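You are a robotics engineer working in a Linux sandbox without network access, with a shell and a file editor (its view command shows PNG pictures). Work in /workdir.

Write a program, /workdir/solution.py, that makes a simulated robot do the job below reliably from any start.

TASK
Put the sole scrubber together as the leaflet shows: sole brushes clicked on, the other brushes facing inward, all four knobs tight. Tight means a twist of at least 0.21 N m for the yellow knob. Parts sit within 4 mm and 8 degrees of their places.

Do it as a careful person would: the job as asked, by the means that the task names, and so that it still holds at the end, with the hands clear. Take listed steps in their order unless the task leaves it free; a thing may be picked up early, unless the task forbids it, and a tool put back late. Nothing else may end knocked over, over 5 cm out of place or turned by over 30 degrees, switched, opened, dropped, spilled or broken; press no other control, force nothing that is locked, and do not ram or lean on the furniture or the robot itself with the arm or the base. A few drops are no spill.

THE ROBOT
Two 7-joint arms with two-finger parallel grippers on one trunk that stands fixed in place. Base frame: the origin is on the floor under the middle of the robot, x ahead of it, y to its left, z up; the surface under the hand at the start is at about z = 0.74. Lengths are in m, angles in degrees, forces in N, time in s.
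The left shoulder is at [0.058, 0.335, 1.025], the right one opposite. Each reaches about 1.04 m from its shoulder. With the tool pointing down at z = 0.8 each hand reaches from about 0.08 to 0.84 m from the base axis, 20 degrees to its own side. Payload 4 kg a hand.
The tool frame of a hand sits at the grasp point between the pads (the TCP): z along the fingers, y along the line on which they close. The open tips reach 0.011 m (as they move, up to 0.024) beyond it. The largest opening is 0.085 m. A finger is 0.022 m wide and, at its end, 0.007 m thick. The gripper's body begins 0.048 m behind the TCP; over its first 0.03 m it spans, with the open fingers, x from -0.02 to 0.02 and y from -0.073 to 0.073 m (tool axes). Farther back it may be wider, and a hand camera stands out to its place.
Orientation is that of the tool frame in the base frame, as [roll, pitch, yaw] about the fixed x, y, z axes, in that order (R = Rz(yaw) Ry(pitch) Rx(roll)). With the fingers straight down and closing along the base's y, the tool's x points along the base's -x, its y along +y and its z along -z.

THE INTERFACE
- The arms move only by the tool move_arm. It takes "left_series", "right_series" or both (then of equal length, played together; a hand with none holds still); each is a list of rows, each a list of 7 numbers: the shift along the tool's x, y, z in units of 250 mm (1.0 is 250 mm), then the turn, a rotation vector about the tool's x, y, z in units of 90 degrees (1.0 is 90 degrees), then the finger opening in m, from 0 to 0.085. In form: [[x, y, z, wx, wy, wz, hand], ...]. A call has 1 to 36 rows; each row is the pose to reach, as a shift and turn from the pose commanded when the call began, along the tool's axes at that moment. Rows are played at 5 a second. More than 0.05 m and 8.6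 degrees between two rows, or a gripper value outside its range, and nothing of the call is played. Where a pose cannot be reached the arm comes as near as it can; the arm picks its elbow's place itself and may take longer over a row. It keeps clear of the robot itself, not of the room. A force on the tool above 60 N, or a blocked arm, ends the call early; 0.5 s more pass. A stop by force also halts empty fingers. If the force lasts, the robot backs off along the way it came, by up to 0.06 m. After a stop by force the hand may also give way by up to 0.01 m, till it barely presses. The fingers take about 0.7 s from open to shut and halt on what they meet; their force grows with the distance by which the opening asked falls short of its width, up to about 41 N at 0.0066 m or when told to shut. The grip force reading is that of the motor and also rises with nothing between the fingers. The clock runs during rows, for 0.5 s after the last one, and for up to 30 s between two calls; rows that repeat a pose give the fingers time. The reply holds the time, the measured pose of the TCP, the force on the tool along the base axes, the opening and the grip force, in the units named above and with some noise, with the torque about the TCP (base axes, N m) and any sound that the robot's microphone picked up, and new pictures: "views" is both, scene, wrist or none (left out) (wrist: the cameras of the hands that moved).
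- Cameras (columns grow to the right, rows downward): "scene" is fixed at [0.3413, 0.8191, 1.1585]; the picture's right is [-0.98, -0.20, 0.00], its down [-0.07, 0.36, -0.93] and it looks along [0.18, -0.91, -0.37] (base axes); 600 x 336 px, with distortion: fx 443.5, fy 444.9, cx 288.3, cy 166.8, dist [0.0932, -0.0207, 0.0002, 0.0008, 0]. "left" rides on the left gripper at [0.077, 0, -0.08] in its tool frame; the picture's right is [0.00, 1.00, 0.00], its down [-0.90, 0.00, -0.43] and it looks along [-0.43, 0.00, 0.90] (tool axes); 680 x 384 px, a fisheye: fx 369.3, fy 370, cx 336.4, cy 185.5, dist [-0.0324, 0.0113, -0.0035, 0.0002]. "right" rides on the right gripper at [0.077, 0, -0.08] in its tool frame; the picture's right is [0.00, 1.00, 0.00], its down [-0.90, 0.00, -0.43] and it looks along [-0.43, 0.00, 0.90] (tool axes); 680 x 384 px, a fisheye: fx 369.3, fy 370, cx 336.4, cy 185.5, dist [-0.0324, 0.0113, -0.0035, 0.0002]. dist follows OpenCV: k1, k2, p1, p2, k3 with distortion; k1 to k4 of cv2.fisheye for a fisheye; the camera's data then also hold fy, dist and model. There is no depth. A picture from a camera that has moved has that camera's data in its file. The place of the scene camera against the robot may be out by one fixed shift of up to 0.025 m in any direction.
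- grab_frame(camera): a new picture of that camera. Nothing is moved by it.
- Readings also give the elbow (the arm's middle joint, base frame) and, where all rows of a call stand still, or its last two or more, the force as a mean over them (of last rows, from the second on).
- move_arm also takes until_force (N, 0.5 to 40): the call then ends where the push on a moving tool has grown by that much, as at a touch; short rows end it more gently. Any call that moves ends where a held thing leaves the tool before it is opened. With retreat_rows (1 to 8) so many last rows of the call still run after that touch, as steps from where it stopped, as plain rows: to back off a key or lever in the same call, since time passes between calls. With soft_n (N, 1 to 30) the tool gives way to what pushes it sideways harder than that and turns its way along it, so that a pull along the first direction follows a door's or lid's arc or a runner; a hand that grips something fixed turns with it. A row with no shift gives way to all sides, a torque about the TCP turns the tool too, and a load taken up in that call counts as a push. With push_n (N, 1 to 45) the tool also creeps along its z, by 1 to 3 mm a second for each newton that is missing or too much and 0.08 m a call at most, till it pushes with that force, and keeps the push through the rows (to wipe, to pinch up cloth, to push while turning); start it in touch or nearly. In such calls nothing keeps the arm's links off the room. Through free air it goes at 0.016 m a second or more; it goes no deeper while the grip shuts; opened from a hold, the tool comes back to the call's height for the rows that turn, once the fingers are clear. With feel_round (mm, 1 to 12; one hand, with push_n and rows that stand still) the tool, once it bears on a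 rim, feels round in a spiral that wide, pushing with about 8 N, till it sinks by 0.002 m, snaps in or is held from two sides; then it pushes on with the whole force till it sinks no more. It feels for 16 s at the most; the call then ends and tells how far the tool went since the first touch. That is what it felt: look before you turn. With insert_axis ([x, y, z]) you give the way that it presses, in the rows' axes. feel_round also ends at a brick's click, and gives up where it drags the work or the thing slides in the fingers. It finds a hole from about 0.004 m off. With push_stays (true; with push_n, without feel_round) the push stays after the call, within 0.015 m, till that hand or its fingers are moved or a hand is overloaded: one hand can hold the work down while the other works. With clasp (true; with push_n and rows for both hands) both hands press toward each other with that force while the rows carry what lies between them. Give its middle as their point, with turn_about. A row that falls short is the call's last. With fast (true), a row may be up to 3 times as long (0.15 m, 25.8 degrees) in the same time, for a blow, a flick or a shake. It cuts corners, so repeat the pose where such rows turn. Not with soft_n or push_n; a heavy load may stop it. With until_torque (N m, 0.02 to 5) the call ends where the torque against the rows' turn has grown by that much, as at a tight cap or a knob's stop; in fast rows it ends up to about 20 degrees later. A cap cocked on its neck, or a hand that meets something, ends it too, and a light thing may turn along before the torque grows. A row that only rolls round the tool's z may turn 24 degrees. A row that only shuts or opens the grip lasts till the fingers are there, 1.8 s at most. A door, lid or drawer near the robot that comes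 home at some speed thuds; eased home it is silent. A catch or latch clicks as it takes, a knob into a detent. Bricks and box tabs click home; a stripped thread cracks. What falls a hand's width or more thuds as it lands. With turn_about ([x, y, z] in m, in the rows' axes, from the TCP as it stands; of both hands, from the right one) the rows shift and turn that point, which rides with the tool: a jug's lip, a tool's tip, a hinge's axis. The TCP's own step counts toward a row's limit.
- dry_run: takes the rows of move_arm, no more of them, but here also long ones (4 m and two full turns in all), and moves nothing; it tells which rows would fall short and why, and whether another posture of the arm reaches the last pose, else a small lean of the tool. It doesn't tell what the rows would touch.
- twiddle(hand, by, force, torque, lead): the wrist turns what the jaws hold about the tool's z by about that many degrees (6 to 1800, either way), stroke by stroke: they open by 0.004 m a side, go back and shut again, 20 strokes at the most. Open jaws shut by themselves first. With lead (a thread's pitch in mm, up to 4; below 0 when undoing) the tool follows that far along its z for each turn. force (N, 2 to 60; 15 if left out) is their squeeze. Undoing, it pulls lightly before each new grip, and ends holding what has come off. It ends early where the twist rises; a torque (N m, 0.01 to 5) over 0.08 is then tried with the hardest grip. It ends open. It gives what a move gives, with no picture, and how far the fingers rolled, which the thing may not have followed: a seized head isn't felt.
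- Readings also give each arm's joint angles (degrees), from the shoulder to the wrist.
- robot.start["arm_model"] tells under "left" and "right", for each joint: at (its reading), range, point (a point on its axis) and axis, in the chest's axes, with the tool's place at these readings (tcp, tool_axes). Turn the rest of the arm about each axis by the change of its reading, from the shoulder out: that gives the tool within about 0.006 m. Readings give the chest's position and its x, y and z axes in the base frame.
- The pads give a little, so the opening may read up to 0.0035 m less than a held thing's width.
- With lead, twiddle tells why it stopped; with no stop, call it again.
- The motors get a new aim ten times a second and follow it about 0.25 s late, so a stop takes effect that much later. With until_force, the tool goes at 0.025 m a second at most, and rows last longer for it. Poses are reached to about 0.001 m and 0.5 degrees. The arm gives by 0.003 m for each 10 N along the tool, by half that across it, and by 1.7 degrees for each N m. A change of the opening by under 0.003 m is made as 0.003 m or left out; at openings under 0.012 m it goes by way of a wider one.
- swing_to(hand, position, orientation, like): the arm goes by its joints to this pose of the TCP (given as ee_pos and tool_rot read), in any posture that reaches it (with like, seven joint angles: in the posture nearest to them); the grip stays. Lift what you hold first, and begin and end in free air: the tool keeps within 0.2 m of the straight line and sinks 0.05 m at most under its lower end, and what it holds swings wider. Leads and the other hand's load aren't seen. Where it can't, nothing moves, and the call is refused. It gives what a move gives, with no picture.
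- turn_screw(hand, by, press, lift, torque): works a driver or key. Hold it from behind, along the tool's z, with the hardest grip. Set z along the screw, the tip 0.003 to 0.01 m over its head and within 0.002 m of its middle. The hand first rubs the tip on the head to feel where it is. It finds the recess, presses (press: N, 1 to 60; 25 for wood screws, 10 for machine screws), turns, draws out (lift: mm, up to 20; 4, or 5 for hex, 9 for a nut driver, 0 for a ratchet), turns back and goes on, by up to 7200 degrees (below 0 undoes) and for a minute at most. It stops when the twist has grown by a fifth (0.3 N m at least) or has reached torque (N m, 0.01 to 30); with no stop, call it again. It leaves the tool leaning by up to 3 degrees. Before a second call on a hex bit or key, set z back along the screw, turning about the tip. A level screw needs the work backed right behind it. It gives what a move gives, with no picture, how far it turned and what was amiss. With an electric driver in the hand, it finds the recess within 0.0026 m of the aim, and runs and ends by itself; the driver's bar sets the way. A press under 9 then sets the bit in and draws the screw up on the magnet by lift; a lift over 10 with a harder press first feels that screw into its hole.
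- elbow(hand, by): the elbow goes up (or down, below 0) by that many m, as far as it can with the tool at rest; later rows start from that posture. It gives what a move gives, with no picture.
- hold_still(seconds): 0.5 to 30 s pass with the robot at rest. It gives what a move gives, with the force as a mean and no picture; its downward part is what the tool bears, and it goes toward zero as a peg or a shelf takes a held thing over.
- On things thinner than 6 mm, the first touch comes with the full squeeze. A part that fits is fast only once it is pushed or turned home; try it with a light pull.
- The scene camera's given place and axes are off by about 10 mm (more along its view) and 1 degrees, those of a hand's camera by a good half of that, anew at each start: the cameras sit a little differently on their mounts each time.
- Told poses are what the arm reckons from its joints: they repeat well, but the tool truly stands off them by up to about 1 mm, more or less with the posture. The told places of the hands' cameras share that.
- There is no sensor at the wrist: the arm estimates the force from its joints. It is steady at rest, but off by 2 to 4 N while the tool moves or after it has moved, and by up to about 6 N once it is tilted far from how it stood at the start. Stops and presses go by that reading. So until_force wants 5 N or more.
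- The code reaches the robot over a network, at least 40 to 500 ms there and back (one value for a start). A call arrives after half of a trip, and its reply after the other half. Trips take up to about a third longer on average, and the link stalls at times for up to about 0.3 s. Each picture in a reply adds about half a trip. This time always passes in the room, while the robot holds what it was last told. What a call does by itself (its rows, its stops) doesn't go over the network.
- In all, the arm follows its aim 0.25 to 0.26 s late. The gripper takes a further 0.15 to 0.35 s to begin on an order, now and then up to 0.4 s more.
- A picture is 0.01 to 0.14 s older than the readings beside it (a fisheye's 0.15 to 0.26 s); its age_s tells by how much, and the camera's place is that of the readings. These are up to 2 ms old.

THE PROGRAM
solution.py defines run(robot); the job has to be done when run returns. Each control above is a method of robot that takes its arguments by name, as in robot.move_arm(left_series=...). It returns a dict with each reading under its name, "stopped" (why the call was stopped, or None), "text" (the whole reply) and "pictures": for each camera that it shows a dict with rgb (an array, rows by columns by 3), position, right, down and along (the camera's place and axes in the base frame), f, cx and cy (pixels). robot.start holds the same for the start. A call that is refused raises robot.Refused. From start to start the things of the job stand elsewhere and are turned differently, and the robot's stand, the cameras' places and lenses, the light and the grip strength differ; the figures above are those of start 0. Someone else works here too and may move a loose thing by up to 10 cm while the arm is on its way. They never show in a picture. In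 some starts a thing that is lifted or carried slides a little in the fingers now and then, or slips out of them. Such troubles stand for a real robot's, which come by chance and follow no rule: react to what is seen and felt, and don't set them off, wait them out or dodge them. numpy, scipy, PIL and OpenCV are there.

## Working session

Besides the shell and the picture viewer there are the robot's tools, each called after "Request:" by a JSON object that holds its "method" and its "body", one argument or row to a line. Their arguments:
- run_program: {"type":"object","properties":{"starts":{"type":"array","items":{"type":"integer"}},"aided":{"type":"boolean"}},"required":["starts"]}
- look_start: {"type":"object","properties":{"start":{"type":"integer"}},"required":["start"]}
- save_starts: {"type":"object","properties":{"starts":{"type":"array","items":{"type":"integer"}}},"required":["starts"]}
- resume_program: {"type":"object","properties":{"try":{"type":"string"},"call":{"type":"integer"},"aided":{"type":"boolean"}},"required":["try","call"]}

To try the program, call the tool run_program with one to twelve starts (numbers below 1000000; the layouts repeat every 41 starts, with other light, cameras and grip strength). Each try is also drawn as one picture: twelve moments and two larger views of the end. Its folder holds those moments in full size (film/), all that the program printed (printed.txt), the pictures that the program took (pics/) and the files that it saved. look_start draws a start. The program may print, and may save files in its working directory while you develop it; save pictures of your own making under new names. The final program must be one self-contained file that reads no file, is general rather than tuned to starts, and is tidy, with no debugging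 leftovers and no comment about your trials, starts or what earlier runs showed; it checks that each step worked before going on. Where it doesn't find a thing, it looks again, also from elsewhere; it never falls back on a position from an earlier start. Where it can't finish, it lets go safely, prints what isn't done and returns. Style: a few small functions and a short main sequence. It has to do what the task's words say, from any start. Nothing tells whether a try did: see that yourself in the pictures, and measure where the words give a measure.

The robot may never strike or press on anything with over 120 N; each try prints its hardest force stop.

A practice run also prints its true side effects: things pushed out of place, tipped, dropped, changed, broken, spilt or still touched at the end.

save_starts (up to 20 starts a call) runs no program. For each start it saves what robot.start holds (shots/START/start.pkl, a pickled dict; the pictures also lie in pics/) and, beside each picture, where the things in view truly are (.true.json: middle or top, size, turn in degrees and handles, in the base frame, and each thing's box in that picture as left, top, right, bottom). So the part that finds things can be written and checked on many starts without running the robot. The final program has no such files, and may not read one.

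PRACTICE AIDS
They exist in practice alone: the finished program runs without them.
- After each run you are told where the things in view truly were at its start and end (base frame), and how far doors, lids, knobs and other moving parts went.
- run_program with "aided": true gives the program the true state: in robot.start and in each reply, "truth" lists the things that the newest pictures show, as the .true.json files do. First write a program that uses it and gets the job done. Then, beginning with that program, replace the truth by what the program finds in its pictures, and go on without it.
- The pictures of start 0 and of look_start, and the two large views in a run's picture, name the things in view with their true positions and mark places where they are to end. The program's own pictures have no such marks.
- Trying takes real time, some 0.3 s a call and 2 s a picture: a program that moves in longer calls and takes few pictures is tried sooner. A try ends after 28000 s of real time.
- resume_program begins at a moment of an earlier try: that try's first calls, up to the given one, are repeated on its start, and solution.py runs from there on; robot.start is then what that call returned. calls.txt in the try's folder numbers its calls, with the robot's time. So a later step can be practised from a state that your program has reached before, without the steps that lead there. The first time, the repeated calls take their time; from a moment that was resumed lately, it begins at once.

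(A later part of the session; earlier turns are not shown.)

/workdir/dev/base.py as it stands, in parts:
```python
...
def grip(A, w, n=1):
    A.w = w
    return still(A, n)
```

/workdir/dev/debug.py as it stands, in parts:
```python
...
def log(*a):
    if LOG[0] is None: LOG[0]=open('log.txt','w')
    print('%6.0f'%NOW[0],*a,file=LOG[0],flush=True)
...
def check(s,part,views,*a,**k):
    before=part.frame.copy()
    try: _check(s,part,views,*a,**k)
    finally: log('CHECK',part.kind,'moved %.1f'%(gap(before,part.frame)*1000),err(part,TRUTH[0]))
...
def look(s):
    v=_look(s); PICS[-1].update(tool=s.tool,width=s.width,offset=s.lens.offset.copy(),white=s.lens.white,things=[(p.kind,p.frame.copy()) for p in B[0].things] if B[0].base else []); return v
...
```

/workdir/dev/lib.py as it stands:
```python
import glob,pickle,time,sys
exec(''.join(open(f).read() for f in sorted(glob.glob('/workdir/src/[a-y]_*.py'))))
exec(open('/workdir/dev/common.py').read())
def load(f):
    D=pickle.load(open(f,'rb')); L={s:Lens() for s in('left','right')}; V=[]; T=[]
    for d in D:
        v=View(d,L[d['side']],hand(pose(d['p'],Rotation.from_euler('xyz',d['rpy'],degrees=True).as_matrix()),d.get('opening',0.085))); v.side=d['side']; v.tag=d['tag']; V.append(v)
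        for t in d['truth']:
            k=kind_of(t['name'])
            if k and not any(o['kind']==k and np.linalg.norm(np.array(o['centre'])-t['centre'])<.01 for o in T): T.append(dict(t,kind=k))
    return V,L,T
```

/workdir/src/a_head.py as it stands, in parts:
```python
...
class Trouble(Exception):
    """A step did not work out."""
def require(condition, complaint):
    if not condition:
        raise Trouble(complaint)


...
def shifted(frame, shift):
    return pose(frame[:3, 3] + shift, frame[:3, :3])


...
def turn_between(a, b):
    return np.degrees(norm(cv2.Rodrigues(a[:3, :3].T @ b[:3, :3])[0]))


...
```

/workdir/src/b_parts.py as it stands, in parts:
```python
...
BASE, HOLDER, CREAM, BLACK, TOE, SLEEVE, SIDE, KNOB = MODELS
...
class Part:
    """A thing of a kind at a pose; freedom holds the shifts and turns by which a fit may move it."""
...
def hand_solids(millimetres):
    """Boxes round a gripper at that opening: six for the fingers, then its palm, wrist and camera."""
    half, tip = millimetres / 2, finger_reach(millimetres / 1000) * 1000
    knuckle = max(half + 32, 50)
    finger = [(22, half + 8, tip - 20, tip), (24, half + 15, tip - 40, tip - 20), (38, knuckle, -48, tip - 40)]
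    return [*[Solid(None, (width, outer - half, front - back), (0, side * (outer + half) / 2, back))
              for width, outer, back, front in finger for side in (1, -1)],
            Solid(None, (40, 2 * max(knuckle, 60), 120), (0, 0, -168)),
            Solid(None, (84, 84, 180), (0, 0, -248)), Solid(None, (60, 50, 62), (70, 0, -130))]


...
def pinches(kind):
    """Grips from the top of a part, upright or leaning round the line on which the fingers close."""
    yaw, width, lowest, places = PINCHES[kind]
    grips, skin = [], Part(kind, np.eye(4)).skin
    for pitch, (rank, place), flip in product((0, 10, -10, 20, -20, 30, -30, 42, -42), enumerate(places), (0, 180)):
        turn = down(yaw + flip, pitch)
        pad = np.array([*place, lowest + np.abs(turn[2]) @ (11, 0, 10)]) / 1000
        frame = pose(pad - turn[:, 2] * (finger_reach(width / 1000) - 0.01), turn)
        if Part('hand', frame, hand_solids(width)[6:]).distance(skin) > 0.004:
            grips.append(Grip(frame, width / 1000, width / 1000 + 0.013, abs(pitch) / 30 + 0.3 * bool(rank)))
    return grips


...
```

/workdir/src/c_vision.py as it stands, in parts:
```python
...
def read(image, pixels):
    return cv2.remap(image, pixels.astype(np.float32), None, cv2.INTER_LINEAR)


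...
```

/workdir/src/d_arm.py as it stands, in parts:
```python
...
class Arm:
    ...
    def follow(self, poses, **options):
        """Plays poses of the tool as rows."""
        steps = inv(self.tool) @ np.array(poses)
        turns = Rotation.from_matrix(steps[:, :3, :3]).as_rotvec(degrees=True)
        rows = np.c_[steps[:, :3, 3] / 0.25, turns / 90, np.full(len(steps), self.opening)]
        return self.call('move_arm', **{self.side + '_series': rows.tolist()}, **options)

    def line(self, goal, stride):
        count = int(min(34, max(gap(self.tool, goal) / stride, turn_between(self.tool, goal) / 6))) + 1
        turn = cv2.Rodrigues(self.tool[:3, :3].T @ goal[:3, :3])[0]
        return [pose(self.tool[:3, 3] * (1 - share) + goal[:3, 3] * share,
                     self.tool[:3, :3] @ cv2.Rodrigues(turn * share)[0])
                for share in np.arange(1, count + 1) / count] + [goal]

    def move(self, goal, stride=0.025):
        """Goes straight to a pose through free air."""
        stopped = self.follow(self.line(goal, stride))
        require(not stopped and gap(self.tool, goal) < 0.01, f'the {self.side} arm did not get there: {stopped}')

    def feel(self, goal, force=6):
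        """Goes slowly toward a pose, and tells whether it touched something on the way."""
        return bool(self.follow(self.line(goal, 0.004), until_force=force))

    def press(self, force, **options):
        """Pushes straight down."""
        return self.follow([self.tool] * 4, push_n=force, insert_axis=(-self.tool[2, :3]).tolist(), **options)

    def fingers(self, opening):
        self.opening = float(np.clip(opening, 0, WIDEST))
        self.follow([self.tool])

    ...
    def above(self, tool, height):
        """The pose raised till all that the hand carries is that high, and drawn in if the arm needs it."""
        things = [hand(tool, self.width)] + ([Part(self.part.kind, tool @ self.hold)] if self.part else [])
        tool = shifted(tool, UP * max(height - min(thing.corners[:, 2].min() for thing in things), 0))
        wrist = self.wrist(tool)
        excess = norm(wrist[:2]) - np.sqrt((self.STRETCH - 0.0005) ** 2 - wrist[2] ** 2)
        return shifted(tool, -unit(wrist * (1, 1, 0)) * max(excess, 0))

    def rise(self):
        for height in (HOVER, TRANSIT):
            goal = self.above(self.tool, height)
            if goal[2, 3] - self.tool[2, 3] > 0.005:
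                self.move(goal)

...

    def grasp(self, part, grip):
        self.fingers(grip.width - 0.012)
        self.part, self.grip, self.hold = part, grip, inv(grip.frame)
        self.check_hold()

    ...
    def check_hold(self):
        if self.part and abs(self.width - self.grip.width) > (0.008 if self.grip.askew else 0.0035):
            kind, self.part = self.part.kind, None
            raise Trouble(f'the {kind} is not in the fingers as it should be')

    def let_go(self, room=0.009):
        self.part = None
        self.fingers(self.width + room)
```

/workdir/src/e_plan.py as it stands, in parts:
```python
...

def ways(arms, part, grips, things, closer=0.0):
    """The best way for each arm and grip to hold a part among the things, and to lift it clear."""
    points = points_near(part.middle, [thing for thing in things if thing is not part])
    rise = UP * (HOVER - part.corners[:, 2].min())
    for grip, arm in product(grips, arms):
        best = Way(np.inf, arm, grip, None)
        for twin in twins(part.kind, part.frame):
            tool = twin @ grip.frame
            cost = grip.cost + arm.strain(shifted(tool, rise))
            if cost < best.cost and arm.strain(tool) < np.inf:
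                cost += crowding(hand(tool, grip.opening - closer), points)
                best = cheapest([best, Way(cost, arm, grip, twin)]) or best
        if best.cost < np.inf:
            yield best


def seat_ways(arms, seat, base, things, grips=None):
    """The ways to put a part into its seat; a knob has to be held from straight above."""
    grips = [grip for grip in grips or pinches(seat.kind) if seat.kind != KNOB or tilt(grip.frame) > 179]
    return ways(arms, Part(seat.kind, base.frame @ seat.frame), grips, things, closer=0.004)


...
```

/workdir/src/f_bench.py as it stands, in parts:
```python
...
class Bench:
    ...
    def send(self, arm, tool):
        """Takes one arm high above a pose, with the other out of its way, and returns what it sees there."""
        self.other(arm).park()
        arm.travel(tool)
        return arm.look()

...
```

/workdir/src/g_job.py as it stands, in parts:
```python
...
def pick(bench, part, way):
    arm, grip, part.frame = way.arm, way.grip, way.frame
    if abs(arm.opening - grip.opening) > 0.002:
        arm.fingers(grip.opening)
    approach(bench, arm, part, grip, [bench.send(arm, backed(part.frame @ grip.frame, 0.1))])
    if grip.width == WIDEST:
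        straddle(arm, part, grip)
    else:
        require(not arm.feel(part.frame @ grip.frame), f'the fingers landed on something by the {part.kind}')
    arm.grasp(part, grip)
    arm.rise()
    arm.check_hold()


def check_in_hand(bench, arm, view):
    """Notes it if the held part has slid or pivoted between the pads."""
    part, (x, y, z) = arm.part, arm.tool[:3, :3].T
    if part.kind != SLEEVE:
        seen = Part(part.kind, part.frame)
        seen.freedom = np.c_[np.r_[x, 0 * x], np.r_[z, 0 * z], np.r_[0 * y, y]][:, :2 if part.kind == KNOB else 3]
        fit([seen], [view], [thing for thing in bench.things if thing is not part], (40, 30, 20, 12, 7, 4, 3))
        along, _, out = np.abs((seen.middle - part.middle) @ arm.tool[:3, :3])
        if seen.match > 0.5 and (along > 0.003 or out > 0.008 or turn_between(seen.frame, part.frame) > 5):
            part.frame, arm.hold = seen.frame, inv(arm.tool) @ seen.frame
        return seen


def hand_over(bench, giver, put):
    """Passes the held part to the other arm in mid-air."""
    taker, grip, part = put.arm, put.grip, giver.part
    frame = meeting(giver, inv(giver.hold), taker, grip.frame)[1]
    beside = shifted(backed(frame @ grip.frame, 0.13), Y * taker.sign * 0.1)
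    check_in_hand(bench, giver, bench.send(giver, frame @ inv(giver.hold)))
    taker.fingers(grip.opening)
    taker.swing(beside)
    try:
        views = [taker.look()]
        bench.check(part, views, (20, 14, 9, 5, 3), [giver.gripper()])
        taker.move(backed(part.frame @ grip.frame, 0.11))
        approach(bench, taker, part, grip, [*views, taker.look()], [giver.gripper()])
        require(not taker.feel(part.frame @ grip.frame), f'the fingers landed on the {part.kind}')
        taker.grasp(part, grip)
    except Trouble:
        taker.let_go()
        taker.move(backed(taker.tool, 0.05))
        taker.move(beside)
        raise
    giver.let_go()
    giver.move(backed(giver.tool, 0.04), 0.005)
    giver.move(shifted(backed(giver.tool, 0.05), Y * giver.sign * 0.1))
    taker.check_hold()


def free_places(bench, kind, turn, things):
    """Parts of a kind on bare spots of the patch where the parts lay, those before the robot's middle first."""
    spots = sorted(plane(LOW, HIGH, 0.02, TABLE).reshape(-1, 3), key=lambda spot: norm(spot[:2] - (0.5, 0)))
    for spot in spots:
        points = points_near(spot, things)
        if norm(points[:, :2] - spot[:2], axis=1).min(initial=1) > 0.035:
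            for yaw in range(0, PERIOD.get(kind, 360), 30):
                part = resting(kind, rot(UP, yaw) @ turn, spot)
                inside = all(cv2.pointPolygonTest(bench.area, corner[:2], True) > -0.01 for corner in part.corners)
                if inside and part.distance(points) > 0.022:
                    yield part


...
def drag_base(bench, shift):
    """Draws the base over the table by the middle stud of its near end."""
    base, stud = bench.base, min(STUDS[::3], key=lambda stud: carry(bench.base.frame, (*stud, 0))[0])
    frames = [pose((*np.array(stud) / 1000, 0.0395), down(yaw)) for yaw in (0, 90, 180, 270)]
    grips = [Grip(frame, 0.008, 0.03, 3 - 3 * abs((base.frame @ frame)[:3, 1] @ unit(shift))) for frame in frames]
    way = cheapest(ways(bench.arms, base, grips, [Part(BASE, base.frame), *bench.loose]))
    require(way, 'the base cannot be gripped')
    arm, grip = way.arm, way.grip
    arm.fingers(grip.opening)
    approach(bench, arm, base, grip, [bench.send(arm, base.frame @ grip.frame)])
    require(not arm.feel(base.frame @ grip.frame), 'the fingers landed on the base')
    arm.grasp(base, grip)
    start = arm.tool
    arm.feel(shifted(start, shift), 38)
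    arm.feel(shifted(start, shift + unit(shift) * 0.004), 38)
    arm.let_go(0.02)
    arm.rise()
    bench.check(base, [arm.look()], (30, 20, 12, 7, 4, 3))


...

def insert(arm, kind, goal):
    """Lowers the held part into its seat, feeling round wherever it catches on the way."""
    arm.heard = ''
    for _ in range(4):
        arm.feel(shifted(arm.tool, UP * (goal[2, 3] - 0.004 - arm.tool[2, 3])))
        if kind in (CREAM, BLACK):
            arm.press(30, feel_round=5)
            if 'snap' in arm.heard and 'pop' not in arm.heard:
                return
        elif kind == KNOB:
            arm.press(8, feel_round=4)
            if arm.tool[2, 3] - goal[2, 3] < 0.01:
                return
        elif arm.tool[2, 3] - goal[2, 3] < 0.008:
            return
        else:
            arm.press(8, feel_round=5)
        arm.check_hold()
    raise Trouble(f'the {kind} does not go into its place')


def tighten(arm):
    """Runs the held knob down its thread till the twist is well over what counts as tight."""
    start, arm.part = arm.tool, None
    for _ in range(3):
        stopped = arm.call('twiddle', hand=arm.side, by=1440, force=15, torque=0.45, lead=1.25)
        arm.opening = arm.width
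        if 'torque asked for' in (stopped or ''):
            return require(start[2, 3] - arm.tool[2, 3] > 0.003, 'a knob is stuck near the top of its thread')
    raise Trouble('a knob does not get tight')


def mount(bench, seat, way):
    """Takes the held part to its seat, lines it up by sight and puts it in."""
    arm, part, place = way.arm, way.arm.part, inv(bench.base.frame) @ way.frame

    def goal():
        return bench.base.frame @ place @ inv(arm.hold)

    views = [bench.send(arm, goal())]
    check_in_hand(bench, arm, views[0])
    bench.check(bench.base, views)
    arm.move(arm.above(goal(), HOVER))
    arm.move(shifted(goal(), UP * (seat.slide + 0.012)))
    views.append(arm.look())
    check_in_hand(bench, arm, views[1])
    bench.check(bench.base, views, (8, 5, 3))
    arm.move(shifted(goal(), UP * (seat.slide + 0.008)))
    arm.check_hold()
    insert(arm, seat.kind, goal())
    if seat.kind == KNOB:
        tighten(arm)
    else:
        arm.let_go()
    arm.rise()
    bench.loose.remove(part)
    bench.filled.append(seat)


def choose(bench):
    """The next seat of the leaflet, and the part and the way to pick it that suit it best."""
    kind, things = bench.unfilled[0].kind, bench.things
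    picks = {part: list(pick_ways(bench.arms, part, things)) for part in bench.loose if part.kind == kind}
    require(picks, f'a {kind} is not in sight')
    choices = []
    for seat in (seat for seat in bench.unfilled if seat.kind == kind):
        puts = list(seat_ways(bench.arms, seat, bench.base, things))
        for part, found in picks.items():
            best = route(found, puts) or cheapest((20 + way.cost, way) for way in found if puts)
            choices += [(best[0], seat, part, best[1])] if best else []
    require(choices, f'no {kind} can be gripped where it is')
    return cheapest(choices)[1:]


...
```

Request:
{"method": "resume_program", "body": {
  "try": "021_start0",
  "call": 43
}}

```text
start 0: the program ran to its end; ended at 144 s after 5 calls; force stops 0; side effects: none; picture: runs/022_start0/film.png
truly, at the start (base frame, m): scrubber base middle [0.565, 0.0, 0.792], turned -92.0 degrees; red toe brush middle [0.452, 0.184, 0.756], turned 87.0 degrees; blue side brush middle [0.591, -0.2, 0.76], turned -96.0 degrees; blue side brush middle [0.555, -0.29, 0.76], turned -101.0 degrees; spacer sleeve middle [0.413, 0.073, 0.759], turned -18.0 degrees; spacer sleeve middle [0.427, 0.294, 0.759], turned 124.0 degrees; spacer sleeve middle [0.393, -0.076, 0.759], turned 144.0 degrees; spacer sleeve middle [0.456, -0.186, 0.759], turned 54.0 degrees; black sole brush middle [0.721, 0.108, 0.758], turned -9.0 degrees; cream sole brush middle [0.697, 0.294, 0.758], turned 87.0 degrees; black sole brush middle [0.646, 0.23, 0.758], turned 99.0 degrees; yellow knob middle [0.408, -0.015, 0.75], turned 108.0 degrees; yellow knob middle [0.368, 0.289, 0.75], turned 4.0 degrees; yellow knob middle [0.411, -0.287, 0.75], turned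 41.0 degrees; yellow knob middle [0.718, -0.195, 0.75], turned -89.0 degrees; red tape gun middle [0.547, 0.424, 0.769], turned 10.0 degrees
truly, at the end (base frame, m): scrubber base middle [0.565, 0.0, 0.792], turned -92.0 degrees; red toe brush middle [0.452, 0.184, 0.756], turned 87.0 degrees; blue side brush middle [0.591, -0.2, 0.76], turned -96.0 degrees; blue side brush middle [0.555, -0.29, 0.76], turned -101.0 degrees; spacer sleeve middle [0.413, 0.073, 0.759], turned -18.0 degrees; spacer sleeve middle [0.427, 0.294, 0.759], turned 124.0 degrees; spacer sleeve middle [0.393, -0.076, 0.759], turned 144.0 degrees; spacer sleeve middle [0.456, -0.186, 0.759], turned 54.0 degrees; black sole brush middle [0.721, 0.108, 0.758], turned -9.0 degrees; cream sole brush middle [0.553, 0.001, 0.772], turned 88.0 degrees; black sole brush middle [0.646, 0.23, 0.758], turned 99.0 degrees; yellow knob middle [0.408, -0.015, 0.75], turned 108.0 degrees; yellow knob middle [0.368, 0.289, 0.75], turned 4.0 degrees; yellow knob middle [0.411, -0.287, 0.75], turned 41.0 degrees; yellow knob middle [0.718, -0.195, 0.75], turned -89.0 degrees; sole scrubber leaflet middle [0.878, -0.124, 0.873], turned -92.0 degrees
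truly, parts that move: brown carton right bottom flap turns from 90 (shut) to 0 (open) degrees: -0 at the start, -0 to -0 on the way, -0 at the end
start 138.6 [0.5505, 0.0015, 0.7797] [-179.2, -1.1, -2.3] [3.1, 5.6, 7.9] None
soft 140.0 [0.5504, 0.0015, 0.7797] [-179.3, -1.1, -2.3] [3.1, 5.7, 8.1] None
open 141.4 [0.5507, 0.0014, 0.78] [-179.3, -1.1, -2.3] [-2.5, 0.7, -1.2] None
up 142.3 [0.5447, -0.0026, 0.7769] [-179.5, -0.2, -3.6] [1.9, 0.7, 5.0] None
up 143.3 [0.5422, -0.0029, 0.7981] [-179.3, 0.1, -3.7] [-3.0, 0.3, 0.3] None
up 144.3 [0.5425, -0.0034, 0.823] [-179.3, 0.2, -3.7] [-1.3, -0.6, -1.1] None
```

```bash
cd /workdir
python3 - <<'EOF'
p='/workdir/src/g_job.py'; s=open(p).read()
a=s.index("def insert"); b=s.index("def tighten")
s=s[:a]+'''def insert(arm, kind, goal):
    """Lowers the held part into its seat, feeling round wherever it catches; tells whether it got there."""
    def home():
        if kind in (CREAM, BLACK):
            return 'snap' in arm.heard
        return arm.tool[2, 3] - goal[2, 3] < (0.009 if kind == KNOB else 0.012)

    arm.heard = ''
    for _ in range(3):
        arm.feel(shifted(arm.tool, UP * (goal[2, 3] - 0.006 - arm.tool[2, 3])))
        if home() or not arm.press(30 if kind in (CREAM, BLACK) else 8, feel_round=5) or home():
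            break
    return home()


'''+s[b:]
a=s.index("def mount"); b=s.index("def choose")
s=s[:a]+'''def mount(bench, seat, way):
    """Takes the held part to its seat, lines it up by sight and puts it in."""
    arm, part, place = way.arm, way.arm.part, inv(bench.base.frame) @ way.frame

    def goal(height=0.0):
        return shifted(bench.base.frame @ place @ inv(arm.hold), UP * height)

    overview = bench.send(arm, goal())
    bench.check(bench.base, [overview])
    arm.move(arm.above(goal(), HOVER))
    for _ in range(3):
        arm.move(goal(seat.slide + 0.014))
        arm.check_hold()
        view = arm.look()
        check_in_hand(bench, arm, view)
        bench.check(bench.base, [overview, view], (8, 5, 3))
        arm.move(goal(seat.slide + 0.01))
        if insert(arm, seat.kind, goal()):
            break
    else:
        raise Trouble(f'the {seat.kind} does not go into its place')
    if seat.kind == KNOB:
        tighten(arm)
    else:
        arm.let_go()
    bench.loose.remove(part)
    bench.filled.append(seat)
    arm.rise()


'''+s[b:]
a=s.index("def check_in_hand"); b=s.index("def hand_over")
s=s[:a]+'''def check_in_hand(bench, arm, view):
    """Notes it if the held part has slid or pivoted between the pads."""
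    part, (x, y, z) = arm.part, arm.tool[:3, :3].T
    if part.kind != SLEEVE:
        seen = Part(part.kind, part.frame)
        seen.freedom = np.c_[np.r_[x, 0 * x], np.r_[z, 0 * z], np.r_[0 * y, y]][:, :3 if part.kind == TOE else 1]
        fit([seen], [view], [thing for thing in bench.things if thing is not part], (40, 30, 20, 12, 7, 4, 3))
        if seen.match > 0.5 and (norm(seen.middle - part.middle) > 0.002 or turn_between(seen.frame, part.frame) > 3):
            part.frame, arm.hold = seen.frame, inv(arm.tool) @ seen.frame
        return seen


'''+s[b:]
s=s.replace("""        require(not arm.feel(part.frame @ grip.frame), f'the fingers landed on something by the {part.kind}')
""","""        arm.reach_for(part, grip)
""")
s=s.replace("""        require(not taker.feel(part.frame @ grip.frame), f'the fingers landed on the {part.kind}')
""","""        taker.reach_for(part, grip)
""")
s=s.replace("""    require(not arm.feel(base.frame @ grip.frame), 'the fingers landed on the base')
""","""    arm.reach_for(base, grip)
""")
open(p,'w').write(s)
p='/workdir/src/d_arm.py'; s=open(p).read()
a=s.index("    def move("); b=s.index("    def feel(")
s=s[:a]+'''    def move(self, goal, stride=0.025):
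        """Goes straight to a pose through free air, and once more if it ends beside it."""
        for _ in range(2):
            stopped = self.follow(self.line(goal, stride))
            require(not stopped, f'the {self.side} arm was stopped: {stopped}')
            if gap(self.tool, goal) < 0.003:
                break
        require(gap(self.tool, goal) < 0.01, f'the {self.side} arm fell short')

'''+s[b:]
s=s.replace('''    def grasp(self, part, grip):
        self.fingers(grip.width - 0.012)
        self.part, self.grip, self.hold = part, grip, inv(grip.frame)
''','''    def reach_for(self, part, grip):
        goal = part.frame @ grip.frame
        self.feel(goal)
        require(gap(self.tool, goal) < 0.005, f'the fingers met something by the {part.kind}')

    def grasp(self, part, grip):
        self.fingers(grip.width - 0.012)
        self.part, self.grip, self.hold = part, grip, inv(grip.frame)
        self.hold[2, 3] = (inv(self.tool) @ part.frame)[2, 3]
''')
open(p,'w').write(s)
p='/workdir/src/b_parts.py'; s=open(p).read()
s=s.replace("width / 1000 + 0.013","width / 1000 + 0.01").replace("[(22, half + 8, tip - 20, tip)","[(22, half + 9, tip - 20, tip)")
open(p,'w').write(s)
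p='/workdir/src/e_plan.py'; s=open(p).read()
s=s.replace("def ways(arms, part, grips, things, closer=0.0):","def ways(arms, part, grips, things):").replace("grip.opening - closer","grip.opening").replace(", things, closer=0.004)",", things)")
open(p,'w').write(s)
EOF
./make.sh dev "QUICK[0]=True; ATTEMPTS=2"
```

```text
1240 solution.py
```

Request:
{"method": "run_program", "body": {
  "starts": [0,21],
  "aided": true
}}

```text
start 0: the program ran to its end; ended at 538 s after 236 calls; force stops 0; side effects: none; picture: runs/023_start0/film.png
truly, at the start (base frame, m): scrubber base middle [0.565, 0.0, 0.792], turned -92.0 degrees; red toe brush middle [0.452, 0.184, 0.756], turned 87.0 degrees; blue side brush middle [0.591, -0.2, 0.76], turned -96.0 degrees; blue side brush middle [0.555, -0.29, 0.76], turned -101.0 degrees; spacer sleeve middle [0.413, 0.073, 0.759], turned -18.0 degrees; spacer sleeve middle [0.427, 0.294, 0.759], turned 124.0 degrees; spacer sleeve middle [0.393, -0.076, 0.759], turned 144.0 degrees; spacer sleeve middle [0.456, -0.186, 0.759], turned 54.0 degrees; black sole brush middle [0.721, 0.108, 0.758], turned -9.0 degrees; cream sole brush middle [0.697, 0.294, 0.758], turned 87.0 degrees; black sole brush middle [0.646, 0.23, 0.758], turned 99.0 degrees; yellow knob middle [0.408, -0.015, 0.75], turned 108.0 degrees; yellow knob middle [0.368, 0.289, 0.75], turned 4.0 degrees; yellow knob middle [0.411, -0.287, 0.75], turned 41.0 degrees; yellow knob middle [0.718, -0.195, 0.75], turned -89.0 degrees; red tape gun middle [0.547, 0.424, 0.769], turned 10.0 degrees
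truly, at the end (base frame, m): scrubber base middle [0.565, 0.0, 0.792], turned -92.0 degrees; red toe brush middle [0.648, -0.003, 0.8], turned -92.0 degrees; blue side brush middle [0.591, -0.2, 0.76], turned -96.0 degrees; blue side brush middle [0.555, -0.29, 0.76], turned -101.0 degrees; spacer sleeve middle [0.498, -0.091, 0.773], turned -140.0 degrees; spacer sleeve middle [0.65, 0.21, 0.75], turned -45.0 degrees; spacer sleeve middle [0.505, 0.096, 0.773], turned 172.0 degrees; spacer sleeve middle [0.601, -0.096, 0.773], turned 21.0 degrees; black sole brush middle [0.551, -0.046, 0.772], turned 88.0 degrees; cream sole brush middle [0.553, 0.001, 0.772], turned 88.0 degrees; black sole brush middle [0.555, 0.048, 0.772], turned 88.0 degrees; yellow knob middle [0.408, -0.015, 0.75], turned 108.0 degrees; yellow knob middle [0.368, 0.289, 0.75], turned 4.0 degrees; yellow knob middle [0.411, -0.287, 0.75], turned 41.0 degrees; yellow knob middle [0.718, -0.195, 0.75], turned -89.0 degrees; short white post middle [0.515, -0.56, 0.764], turned 90.0 degrees
truly, parts that move: brown carton right bottom flap turns from 90 (shut) to 0 (open) degrees: -0 at the start, -0 to -0 on the way, -0 at the end; brown carton back bottom flap turns from 90 (shut) to 0 (open) degrees: 0 at the start, 0 to 0 on the way, 0 at the end
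the swing of the left arm was stopped: stopped (left hand): the held thing left the tool; the commanded pose is now the measured one
the sleeve is not in the fingers as it should be
a sleeve is not in sight
Not done: sleeve, side brush, side brush, knob, knob, knob, knob

start 21: the program ran to its end; ended at 584 s after 269 calls; force stops 0; side effects: none; picture: runs/023_start21/film.png
truly, at the start (base frame, m): scrubber base middle [0.578, -0.07, 0.792], turned -90.0 degrees; red toe brush middle [0.504, 0.165, 0.786], turned -90.0 degrees; blue side brush middle [0.561, -0.296, 0.76], turned -155.0 degrees; blue side brush middle [0.784, -0.333, 0.76], turned 98.0 degrees; spacer sleeve middle [0.568, 0.141, 0.759], turned -27.0 degrees; spacer sleeve middle [0.411, 0.024, 0.759], turned -71.0 degrees; spacer sleeve middle [0.407, -0.259, 0.759], turned -143.0 degrees; spacer sleeve middle [0.747, -0.113, 0.759], turned -112.0 degrees; black sole brush middle [0.614, 0.073, 0.758], turned 90.0 degrees; cream sole brush middle [0.648, 0.224, 0.758], turned -88.0 degrees; black sole brush middle [0.699, 0.149, 0.758], turned -110.0 degrees; yellow knob middle [0.384, 0.083, 0.75], turned -152.0 degrees; yellow knob middle [0.45, 0.164, 0.75], turned -46.0 degrees; yellow knob middle [0.745, -0.197, 0.75], turned -93.0 degrees; yellow knob middle [0.397, -0.189, 0.75], turned -77.0 degrees; red tape gun middle [0.547, 0.374, 0.769], turned 10.0 degrees
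truly, at the end (base frame, m): scrubber base middle [0.578, -0.07, 0.792], turned -90.0 degrees; red toe brush middle [0.659, -0.07, 0.8], turned -90.0 degrees; blue side brush middle [0.565, 0.01, 0.813], turned -90.0 degrees; blue side brush middle [0.567, -0.15, 0.813], turned 90.0 degrees; spacer sleeve middle [0.514, 0.025, 0.773], turned -118.0 degrees; spacer sleeve middle [0.617, -0.164, 0.774], turned -163.0 degrees; spacer sleeve middle [0.514, -0.164, 0.773], turned 156.0 degrees; spacer sleeve middle [0.617, 0.024, 0.773], turned -110.0 degrees; black sole brush middle [0.566, -0.023, 0.772], turned -90.0 degrees; cream sole brush middle [0.566, -0.07, 0.772], turned -90.0 degrees; black sole brush middle [0.566, -0.117, 0.772], turned -90.0 degrees; yellow knob middle [0.384, 0.083, 0.75], turned -152.0 degrees; yellow knob middle [0.45, 0.164, 0.75], turned -46.0 degrees; yellow knob middle [0.745, -0.197, 0.75], turned -93.0 degrees; yellow knob middle [0.397, -0.189, 0.75], turned -77.0 degrees; brown carton right bottom flap middle [0.458, 0.57, 0.744], turned to -0.0 degrees (shut 90.0, open 0.0)
truly, parts that move: brown carton right bottom flap turns from 90 (shut) to 0 (open) degrees: -0 at the start, -0 to -0 on the way, -0 at the end; brown carton back bottom flap turns from 90 (shut) to 0 (open) degrees: 0 at the start, 0 to 0 on the way, 0 at the end
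no black sole brush can be gripped where it is
the knob is not in the fingers as it should be
Not done: knob, knob, knob, knob
```

```bash
cd /workdir && sed -n '/pick toe/,/fill_next/p' runs/023_start0/log.txt | cut -c1-170; grep -B14 -A4 -m1 TROUBLE runs/023_start0/log.txt | cut -c1-250; grep -E "INHAND|TROUBLE" runs/023_start0/log.txt
```

```text
   199 pick toe brush
   206    #87 move_ l  [0.5496, -0.0451, 0.9517] [180, 0, -2] w 0.0852 F [-1, 1, 0]  
   211    #88 swing l  [0.4531, 0.1825, 0.9408] [-180, -1, 87] w 0.0852 F [-3, 1, -2]  
   211    #89 look l pic22
   211 CHECK toe brush moved 2.6 -1.0,0.5,0.1 y-0 t0 m1.00/98
   212    #90 move_ l  [0.4512, 0.1812, 0.8293] [-180, -3, 87] w 0.0852 F [-3, 0, 2]  
   212    #91 look l pic23
   212 CHECK toe brush moved 1.9 -0.4,-0.2,-0.8 y0 t-1 m1.00/196
   214    #92 move_ l  [0.4496, 0.1823, 0.8135] [179, -2, 87] w 0.0852 F [-3, 0, 2]  
   214 straddle left toe brush
   215    #93 move_ l  [0.4443, 0.1825, 0.7995] [169, -2, 87] w 0.0852 F [-2, 1, 0]  
   216    #94 move_ l {'until_force': 6} [0.4431, 0.1833, 0.7845] [169, -2, 87] w 0.0852 F [-2, 1, 0]  
   218    #95 move_ l  [0.4515, 0.1836, 0.7846] [169, -2, 88] w 0.0852 F [-4, 0, 1]  
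   223    #96 move_ l {'until_force': 15} [0.4544, 0.1824, 0.7795] [179, -1, 87] w 0.0864 F [-9, 3, 5]  
   224    #97 move_ l {'until_force': 15} [0.4543, 0.1827, 0.7754] [180, -2, 87] w 0.0859 F [-15, 1, 11]  
   225    #98 move_ l  [0.4541, 0.183, 0.7751] [180, -2, 87] w 0.0859 F [-14, 0, 10]  
   227    #99 move_ l  [0.4584, 0.1835, 0.8898] [179, -2, 87] w 0.0859 F [-3, 2, -1]  
   228    #100 move_ l  [0.4546, 0.1826, 0.8929] [180, -2, 87] w 0.0859 F [-2, 1, -2]  
   229    #101 move_ l  [0.4544, 0.1827, 0.9666] [180, -2, 87] w 0.0859 F [-3, 0, -1]  
   229 hand_over left
   238    #102 swing l  [0.4783, -0.0186, 1.0232] [139, -21, -22] w 0.0859 F [-1, 2, 0]  
   238    #103 look l pic24
   238 INHAND before -0.7,-1.1,-0.2 y7 t-3 m1.00/196 | seen -2.0,0.6,0.4 y2 t-3 m0.60/50 6.5 TAKEN
   239    #104 move_ r  [0.3598, -0.5002, 1.1002] [-180, 0, -30] w 0.042 F [0, 0, 1]  
   242    #105 swing r  [0.4924, -0.2613, 1.1377] [-135, 0, 0] w 0.042 F [-2, 1, -2]  
   242    #106 look r pic25
   242 CHECK toe brush moved 4.3 -1.2,-0.7,-1.8 y-4 t1 m0.92/133
   244    #107 move_ r  [0.4793, -0.1631, 1.1046] [-127, 4, -8] w 0.042 F [-2, 0, -2]  
   244    #108 look r pic26
   244 CHECK toe brush moved 0.6 -0.2,-1.2,-1.7 y-3 t1 m0.90/290
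   246    #109 move_ r  [0.4849, -0.1191, 1.0703] [-127, 4, -8] w 0.042 F [-1, 1, -1]  
   246    #110 look r pic27
   246 CHECK toe brush moved 0.2 -1.0,-1.4,-1.6 y-3 t1 m0.91/399
   247    #111 move_ r  [0.4853, -0.1075, 1.0629] [-128, 4, -8] w 0.042 F [-2, 1, -1]  
   250    #112 move_ r {'until_force': 6} [0.4885, -0.075, 1.0382] [-128, 4, -8] w 0.042 F [-2, 0, -1]  
   251    #113 move_ r  [0.4886, -0.075, 1.0387] [-128, 4, -8] w 0.0319 F [-2, 1, 1]  
   252    #114 move_ l  [0.4783, -0.0187, 1.0228] [139, -21, -22] w 0.0856 F [-2, 1, -1]  
   255    #115 move_ l  [0.4787, 0.0099, 1.0514] [139, -21, -22] w 0.0852 F [-2, 1, 0]  
   257    #116 move_ l  [0.4787, 0.1453, 1.0871] [139, -21, -22] w 0.0852 F [-4, 2, 1]  
   257 mount toe brush
   260    #117 swing l  [0.3595, 0.5007, 1.1] [180, 0, 30] w 0.0852 F [-2, 0, -1]  
   267    #118 swing r  [0.647, -0.0384, 1.0099] [180, 30, -92] w 0.0319 F [-1, 1, -1]  
   267    #119 look r pic28
   267 CHECK base moved 2.3 0.9,-0.4,0.0 y0 t0 m0.96/124
   268    #120 move_ r  [0.6484, -0.0407, 0.9379] [-180, 30, -92] w 0.0319 F [0, 1, -1]  
   269    #121 move_ r  [0.6472, -0.0407, 0.8731] [-180, 30, -92] w 0.0319 F [0, 1, -1]  
   269    #122 look r pic29
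   269 INHAND before -1.1,-0.1,-0.4 y0 t-5 m0.91/399 | seen -1.1,-0.2,0.2 y0 t-3 m0.48/98 2.0 
   269 CHECK base moved 0.6 0.3,-0.5,0.0 y-0 t0 m0.87/166
   271    #123 move_ r  [0.648, -0.0409, 0.8705] [180, 30, -92] w 0.0319 F [-1, 0, -1]  
   271 insert right
   273    #124 move_ r {'until_force': 6} [0.6478, -0.0415, 0.8554] [180, 30, -92] w 0.0319 F [0, 0, -2] stopped in row 7 (right hand): the force on the tool changed by a
   276    #125 move_ r {'push_n': 8, 'feel_round': 5} [0.646, -0.0431, 0.8418] [-180, 30, -93] w 0.0319 F [0, 0, 0] stopped in row 4 (right hand): it sank and bears again
   277    #126 move_ r  [0.6465, -0.0429, 0.8418] [-180, 30, -93] w 0.0408 F [-1, 0, 0]  
   278    #127 move_ r  [0.6466, -0.0434, 0.8817] [-180, 30, -93] w 0.0408 F [-1, 2, -1]  
   280    #128 move_ r  [0.6463, -0.0428, 0.9547] [-180, 30, -93] w 0.0408 F [0, 2, -1]  
   280 fill_next_seat
   413    #190 swing r  [0.36, -0.4999, 1.1] [-180, 0, -30] w 0.0295 F [1, 0, 0]  
   415    #191 swing l  [0.4262, 0.2939, 0.9534] [-180, 0, 0] w 0.0295 F [-2, 1, 0]  
   415    #192 look l pic42
   415 CHECK sleeve moved 0.3 -1.2,0.1,0.5 y0 t0 m1.00/12
   417    #193 move_ l  [0.4256, 0.2938, 0.8399] [-180, 0, 0] w 0.0295 F [-1, 0, -1]  
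   417    #194 look l pic43
   417 CHECK sleeve moved 0.7 -2.0,0.1,0.5 y0 t0 m1.00/24
   418    #195 move_ l  [0.4251, 0.2939, 0.824] [-180, 0, 0] w 0.0295 F [-1, 1, 2]  
   420    #196 move_ l {'until_force': 6} [0.4253, 0.2938, 0.7849] [-180, 0, 0] w 0.0295 F [-2, 0, 1]  
   422    #197 move_ l  [0.4253, 0.2937, 0.7849] [-180, 0, 0] w 0.0208 F [-3, 1, 0]  
   423    #198 move_ l  [0.4256, 0.2945, 0.9025] [180, 0, 0] w 0.0208 F [-3, 0, -1]  
   425    #199 move_ l  [0.4259, 0.2951, 0.9752] [180, 0, 0] w 0.0208 F [-2, 2, -1]  
   425 mount sleeve
   429    #200 swing l  [0.6047, 0.1039, 0.9765] [-180, 0, -88] w 0.0072 F [-3, 0, 2] stopped (left hand): the held thing left the tool; the commanded pose is now the measured one ['heard: thud']
   429 TROUBLE the swing of the left arm was stopped: stopped (left hand): the held thing left the tool; the commanded pose is now the measured one
   429 free_hands
   429 TROUBLE the sleeve is not in the fingers as it should be
   429 take_stock
   434    #201 swing l  [0.4701, 0.2502, 1.0602] [180, -25, 0] w 0.0072 F [-2, 1, 1]  
   117 INHAND before -0.8,1.0,-0.5 y0 t0 m0.93/245 | seen -1.8,1.0,-0.5 y0 t0 m0.80/64 0.0 
   152 INHAND before -2.0,0.6,-0.0 y0 t0 m0.94/212 | seen -2.1,0.6,-0.0 y0 t0 m0.89/65 0.0 
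   190 INHAND before -2.2,1.0,4.3 y0 t0 m0.93/214 | seen -1.9,1.0,4.3 y0 t0 m0.31/65 0.0 
   238 INHAND before -0.7,-1.1,-0.2 y7 t-3 m1.00/196 | seen -2.0,0.6,0.4 y2 t-3 m0.60/50 6.5 TAKEN
   269 INHAND before -1.1,-0.1,-0.4 y0 t-5 m0.91/399 | seen -1.1,-0.2,0.2 y0 t-3 m0.48/98 2.0 
   316 INHAND before 0.4,3.7,0.1 y0 t0 m1.00/24 | seen None None 
   362 INHAND before 0.4,-0.1,0.0 y0 t0 m1.00/24 | seen None None 
   396 INHAND before 0.4,-0.9,2.4 y0 t-1 m1.00/24 | seen None None 
   429 TROUBLE the swing of the left arm was stopped: stopped (left hand): the held thing left the tool; the commanded pose is now the measured one
   429 TROUBLE the sleeve is not in the fingers as it should be
   524 TROUBLE a sleeve is not in sight
```

```bash
cd /workdir && grep -E "INHAND|TROUBLE|pick|set_as|feel_round" runs/023_start21/log.txt | cut -c1-330 | sed 's/stopped in row . (\(left\|right\) hand): it sank and bears again.*now th/SANK/'; grep -B10 "TROUBLE the knob" runs/023_start21/log.txt | cut -c1-200
```

```text
    63 pick cream sole brush
   100 INHAND before 0.4,0.1,-0.3 y-0 t0 m0.91/246 | seen -0.7,0.1,-0.3 y-0 t0 m0.68/47 0.0 
   112    #37 move_ l {'push_n': 30, 'feel_round': 5} [0.5664, -0.0701, 0.7799] [-180, 0, 0] w 0.0279 F [0, 0, 2] SANK ['the left tool went since the first touch: [-0.0004, 0.0004, -0.0011]', 'heard: snap']
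   116 pick black sole brush
   139 INHAND before -0.4,0.1,-0.1 y-0 t0 m0.90/213 | seen -0.1,0.1,-0.1 y-0 t0 m0.50/46 0.0 
   145    #57 move_ l {'push_n': 30, 'feel_round': 5} [0.5657, -0.1171, 0.7795] [180, 0, 0] w 0.0279 F [1, 1, 1] SANK ['the left tool went since the first touch: [-0.0011, 0.0008, -0.0068]', 'heard: snap']
   149 TROUBLE no black sole brush can be gripped where it is
   201 pick black sole brush
   228 set_aside right base
   247 pick black sole brush
   277 INHAND before 1.2,-0.3,0.1 y-0 t0 m0.91/244 | seen 0.7,-0.3,0.1 y-0 t0 m0.62/47 0.0 
   288    #112 move_ l {'push_n': 30, 'feel_round': 5} [0.5676, -0.0231, 0.7809] [180, 0, 0] w 0.0279 F [0, 0, 2] SANK ['the left tool went since the first touch: [-0.0005, 0.0003, -0.0011]', 'heard: snap']
   292 pick toe brush
   321 INHAND before -0.9,-1.0,1.2 y-1 t-3 m0.83/242 | seen -0.8,3.7,-11.7 y-1 t-2 m0.37/91 0.3 
   329 pick sleeve
   365 INHAND before -0.0,-1.2,0.1 y0 t0 m1.00/24 | seen None None 
   377 pick sleeve
   410 INHAND before 0.4,-0.7,-0.1 y0 t0 m1.00/24 | seen None None 
   421 pick sleeve
   448 INHAND before 0.4,-1.3,0.2 y0 t0 m1.00/24 | seen None None 
   460 pick sleeve
   481 INHAND before 0.7,-0.3,0.2 y0 t-1 m1.00/24 | seen None None 
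   493 pick side brush
   514 INHAND before 1.7,-0.3,0.3 y-1 t-1 m0.95/421 | seen 0.9,-0.3,0.3 y-1 t-1 m0.42/98 0.0 
   524    #234 move_ r {'push_n': 8, 'feel_round': 5} [0.5666, 0.0094, 0.8262] [-180, 0, 0] w 0.0499 F [-1, -2, -1] stopped in row 4 (right hand): it sank and bears again, or is held from two sides; the commanded pose is now t ['the right tool went since the first touch: [-0.0011, -0.0013, -0.0399]']
   528 pick side brush
   549 INHAND before 0.1,0.1,-0.5 y-0 t-1 m0.95/418 | seen 1.0,0.1,-0.4 y-0 t-1 m0.81/111 0.0 
   558    #254 move_ r {'push_n': 8, 'feel_round': 5} [0.5652, -0.1504, 0.8269] [-180, -10, -1] w 0.0499 F [-2, -1, 0] stopped in row 4 (right hand): it sank and bears again, or is held from two sides; the commanded pose is now t ['the right tool went since the first touch: [0.0012, 0.0006, -0.04]']
   562 pick knob
   575 TROUBLE the knob is not in the fingers as it should be
   565    #258 move_ r  [0.5648, -0.1502, 0.9503] [-180, -10, -1] w 0.0392 F [0, -2, -1]  
   567    #259 swing r  [0.3839, 0.083, 0.9528] [180, 0, 62] w 0.0392 F [0, -1, 1]  
   567    #260 look r pic58
   567 CHECK knob moved 1.7 -0.9,-0.8,0.0 y0 t0 m1.00/50
   569    #261 move_ r  [0.3838, 0.0827, 0.824] [180, 0, 58] w 0.0392 F [0, -2, -2]  
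   569    #262 look r pic59
   569 CHECK knob moved 1.4 0.4,-0.5,0.0 y0 t0 m0.88/100
   571    #263 move_ r  [0.3848, 0.0821, 0.8089] [-180, 0, 58] w 0.0392 F [1, -1, -1]  
   574    #264 move_ r {'until_force': 6} [0.3841, 0.0821, 0.7693] [-180, 0, 58] w 0.0392 F [0, -2, 0]  
   575    #265 move_ r  [0.3841, 0.0821, 0.7697] [180, 0, 58] w 0.0328 F [0, -2, 0]  
   575 TROUBLE the knob is not in the fingers as it should be
```

```bash
cd /workdir && grep -A40 "429 take_stock" runs/023_start0/log.txt | grep look | tr '\n' ' '; python3 dev/pic.py 023_start0 44 45 46 47 55 59 -r
```

```text
   434    #202 look l pic44    436    #204 look l pic45    442    #206 look l pic46    452    #208 look l pic47    461    #211 look r pic48    463    #213 look r pic49    468    #215 look r pic50    479    #217 look r pic51    495    #220 look l pic52    500    #222 look l pic53    503    #224 look l pic54    506    #226 look l pic55    513    #229 look r pic56    518    #231 look r pic57    522    #233 look r pic58    524    #235 look r pic59 
```

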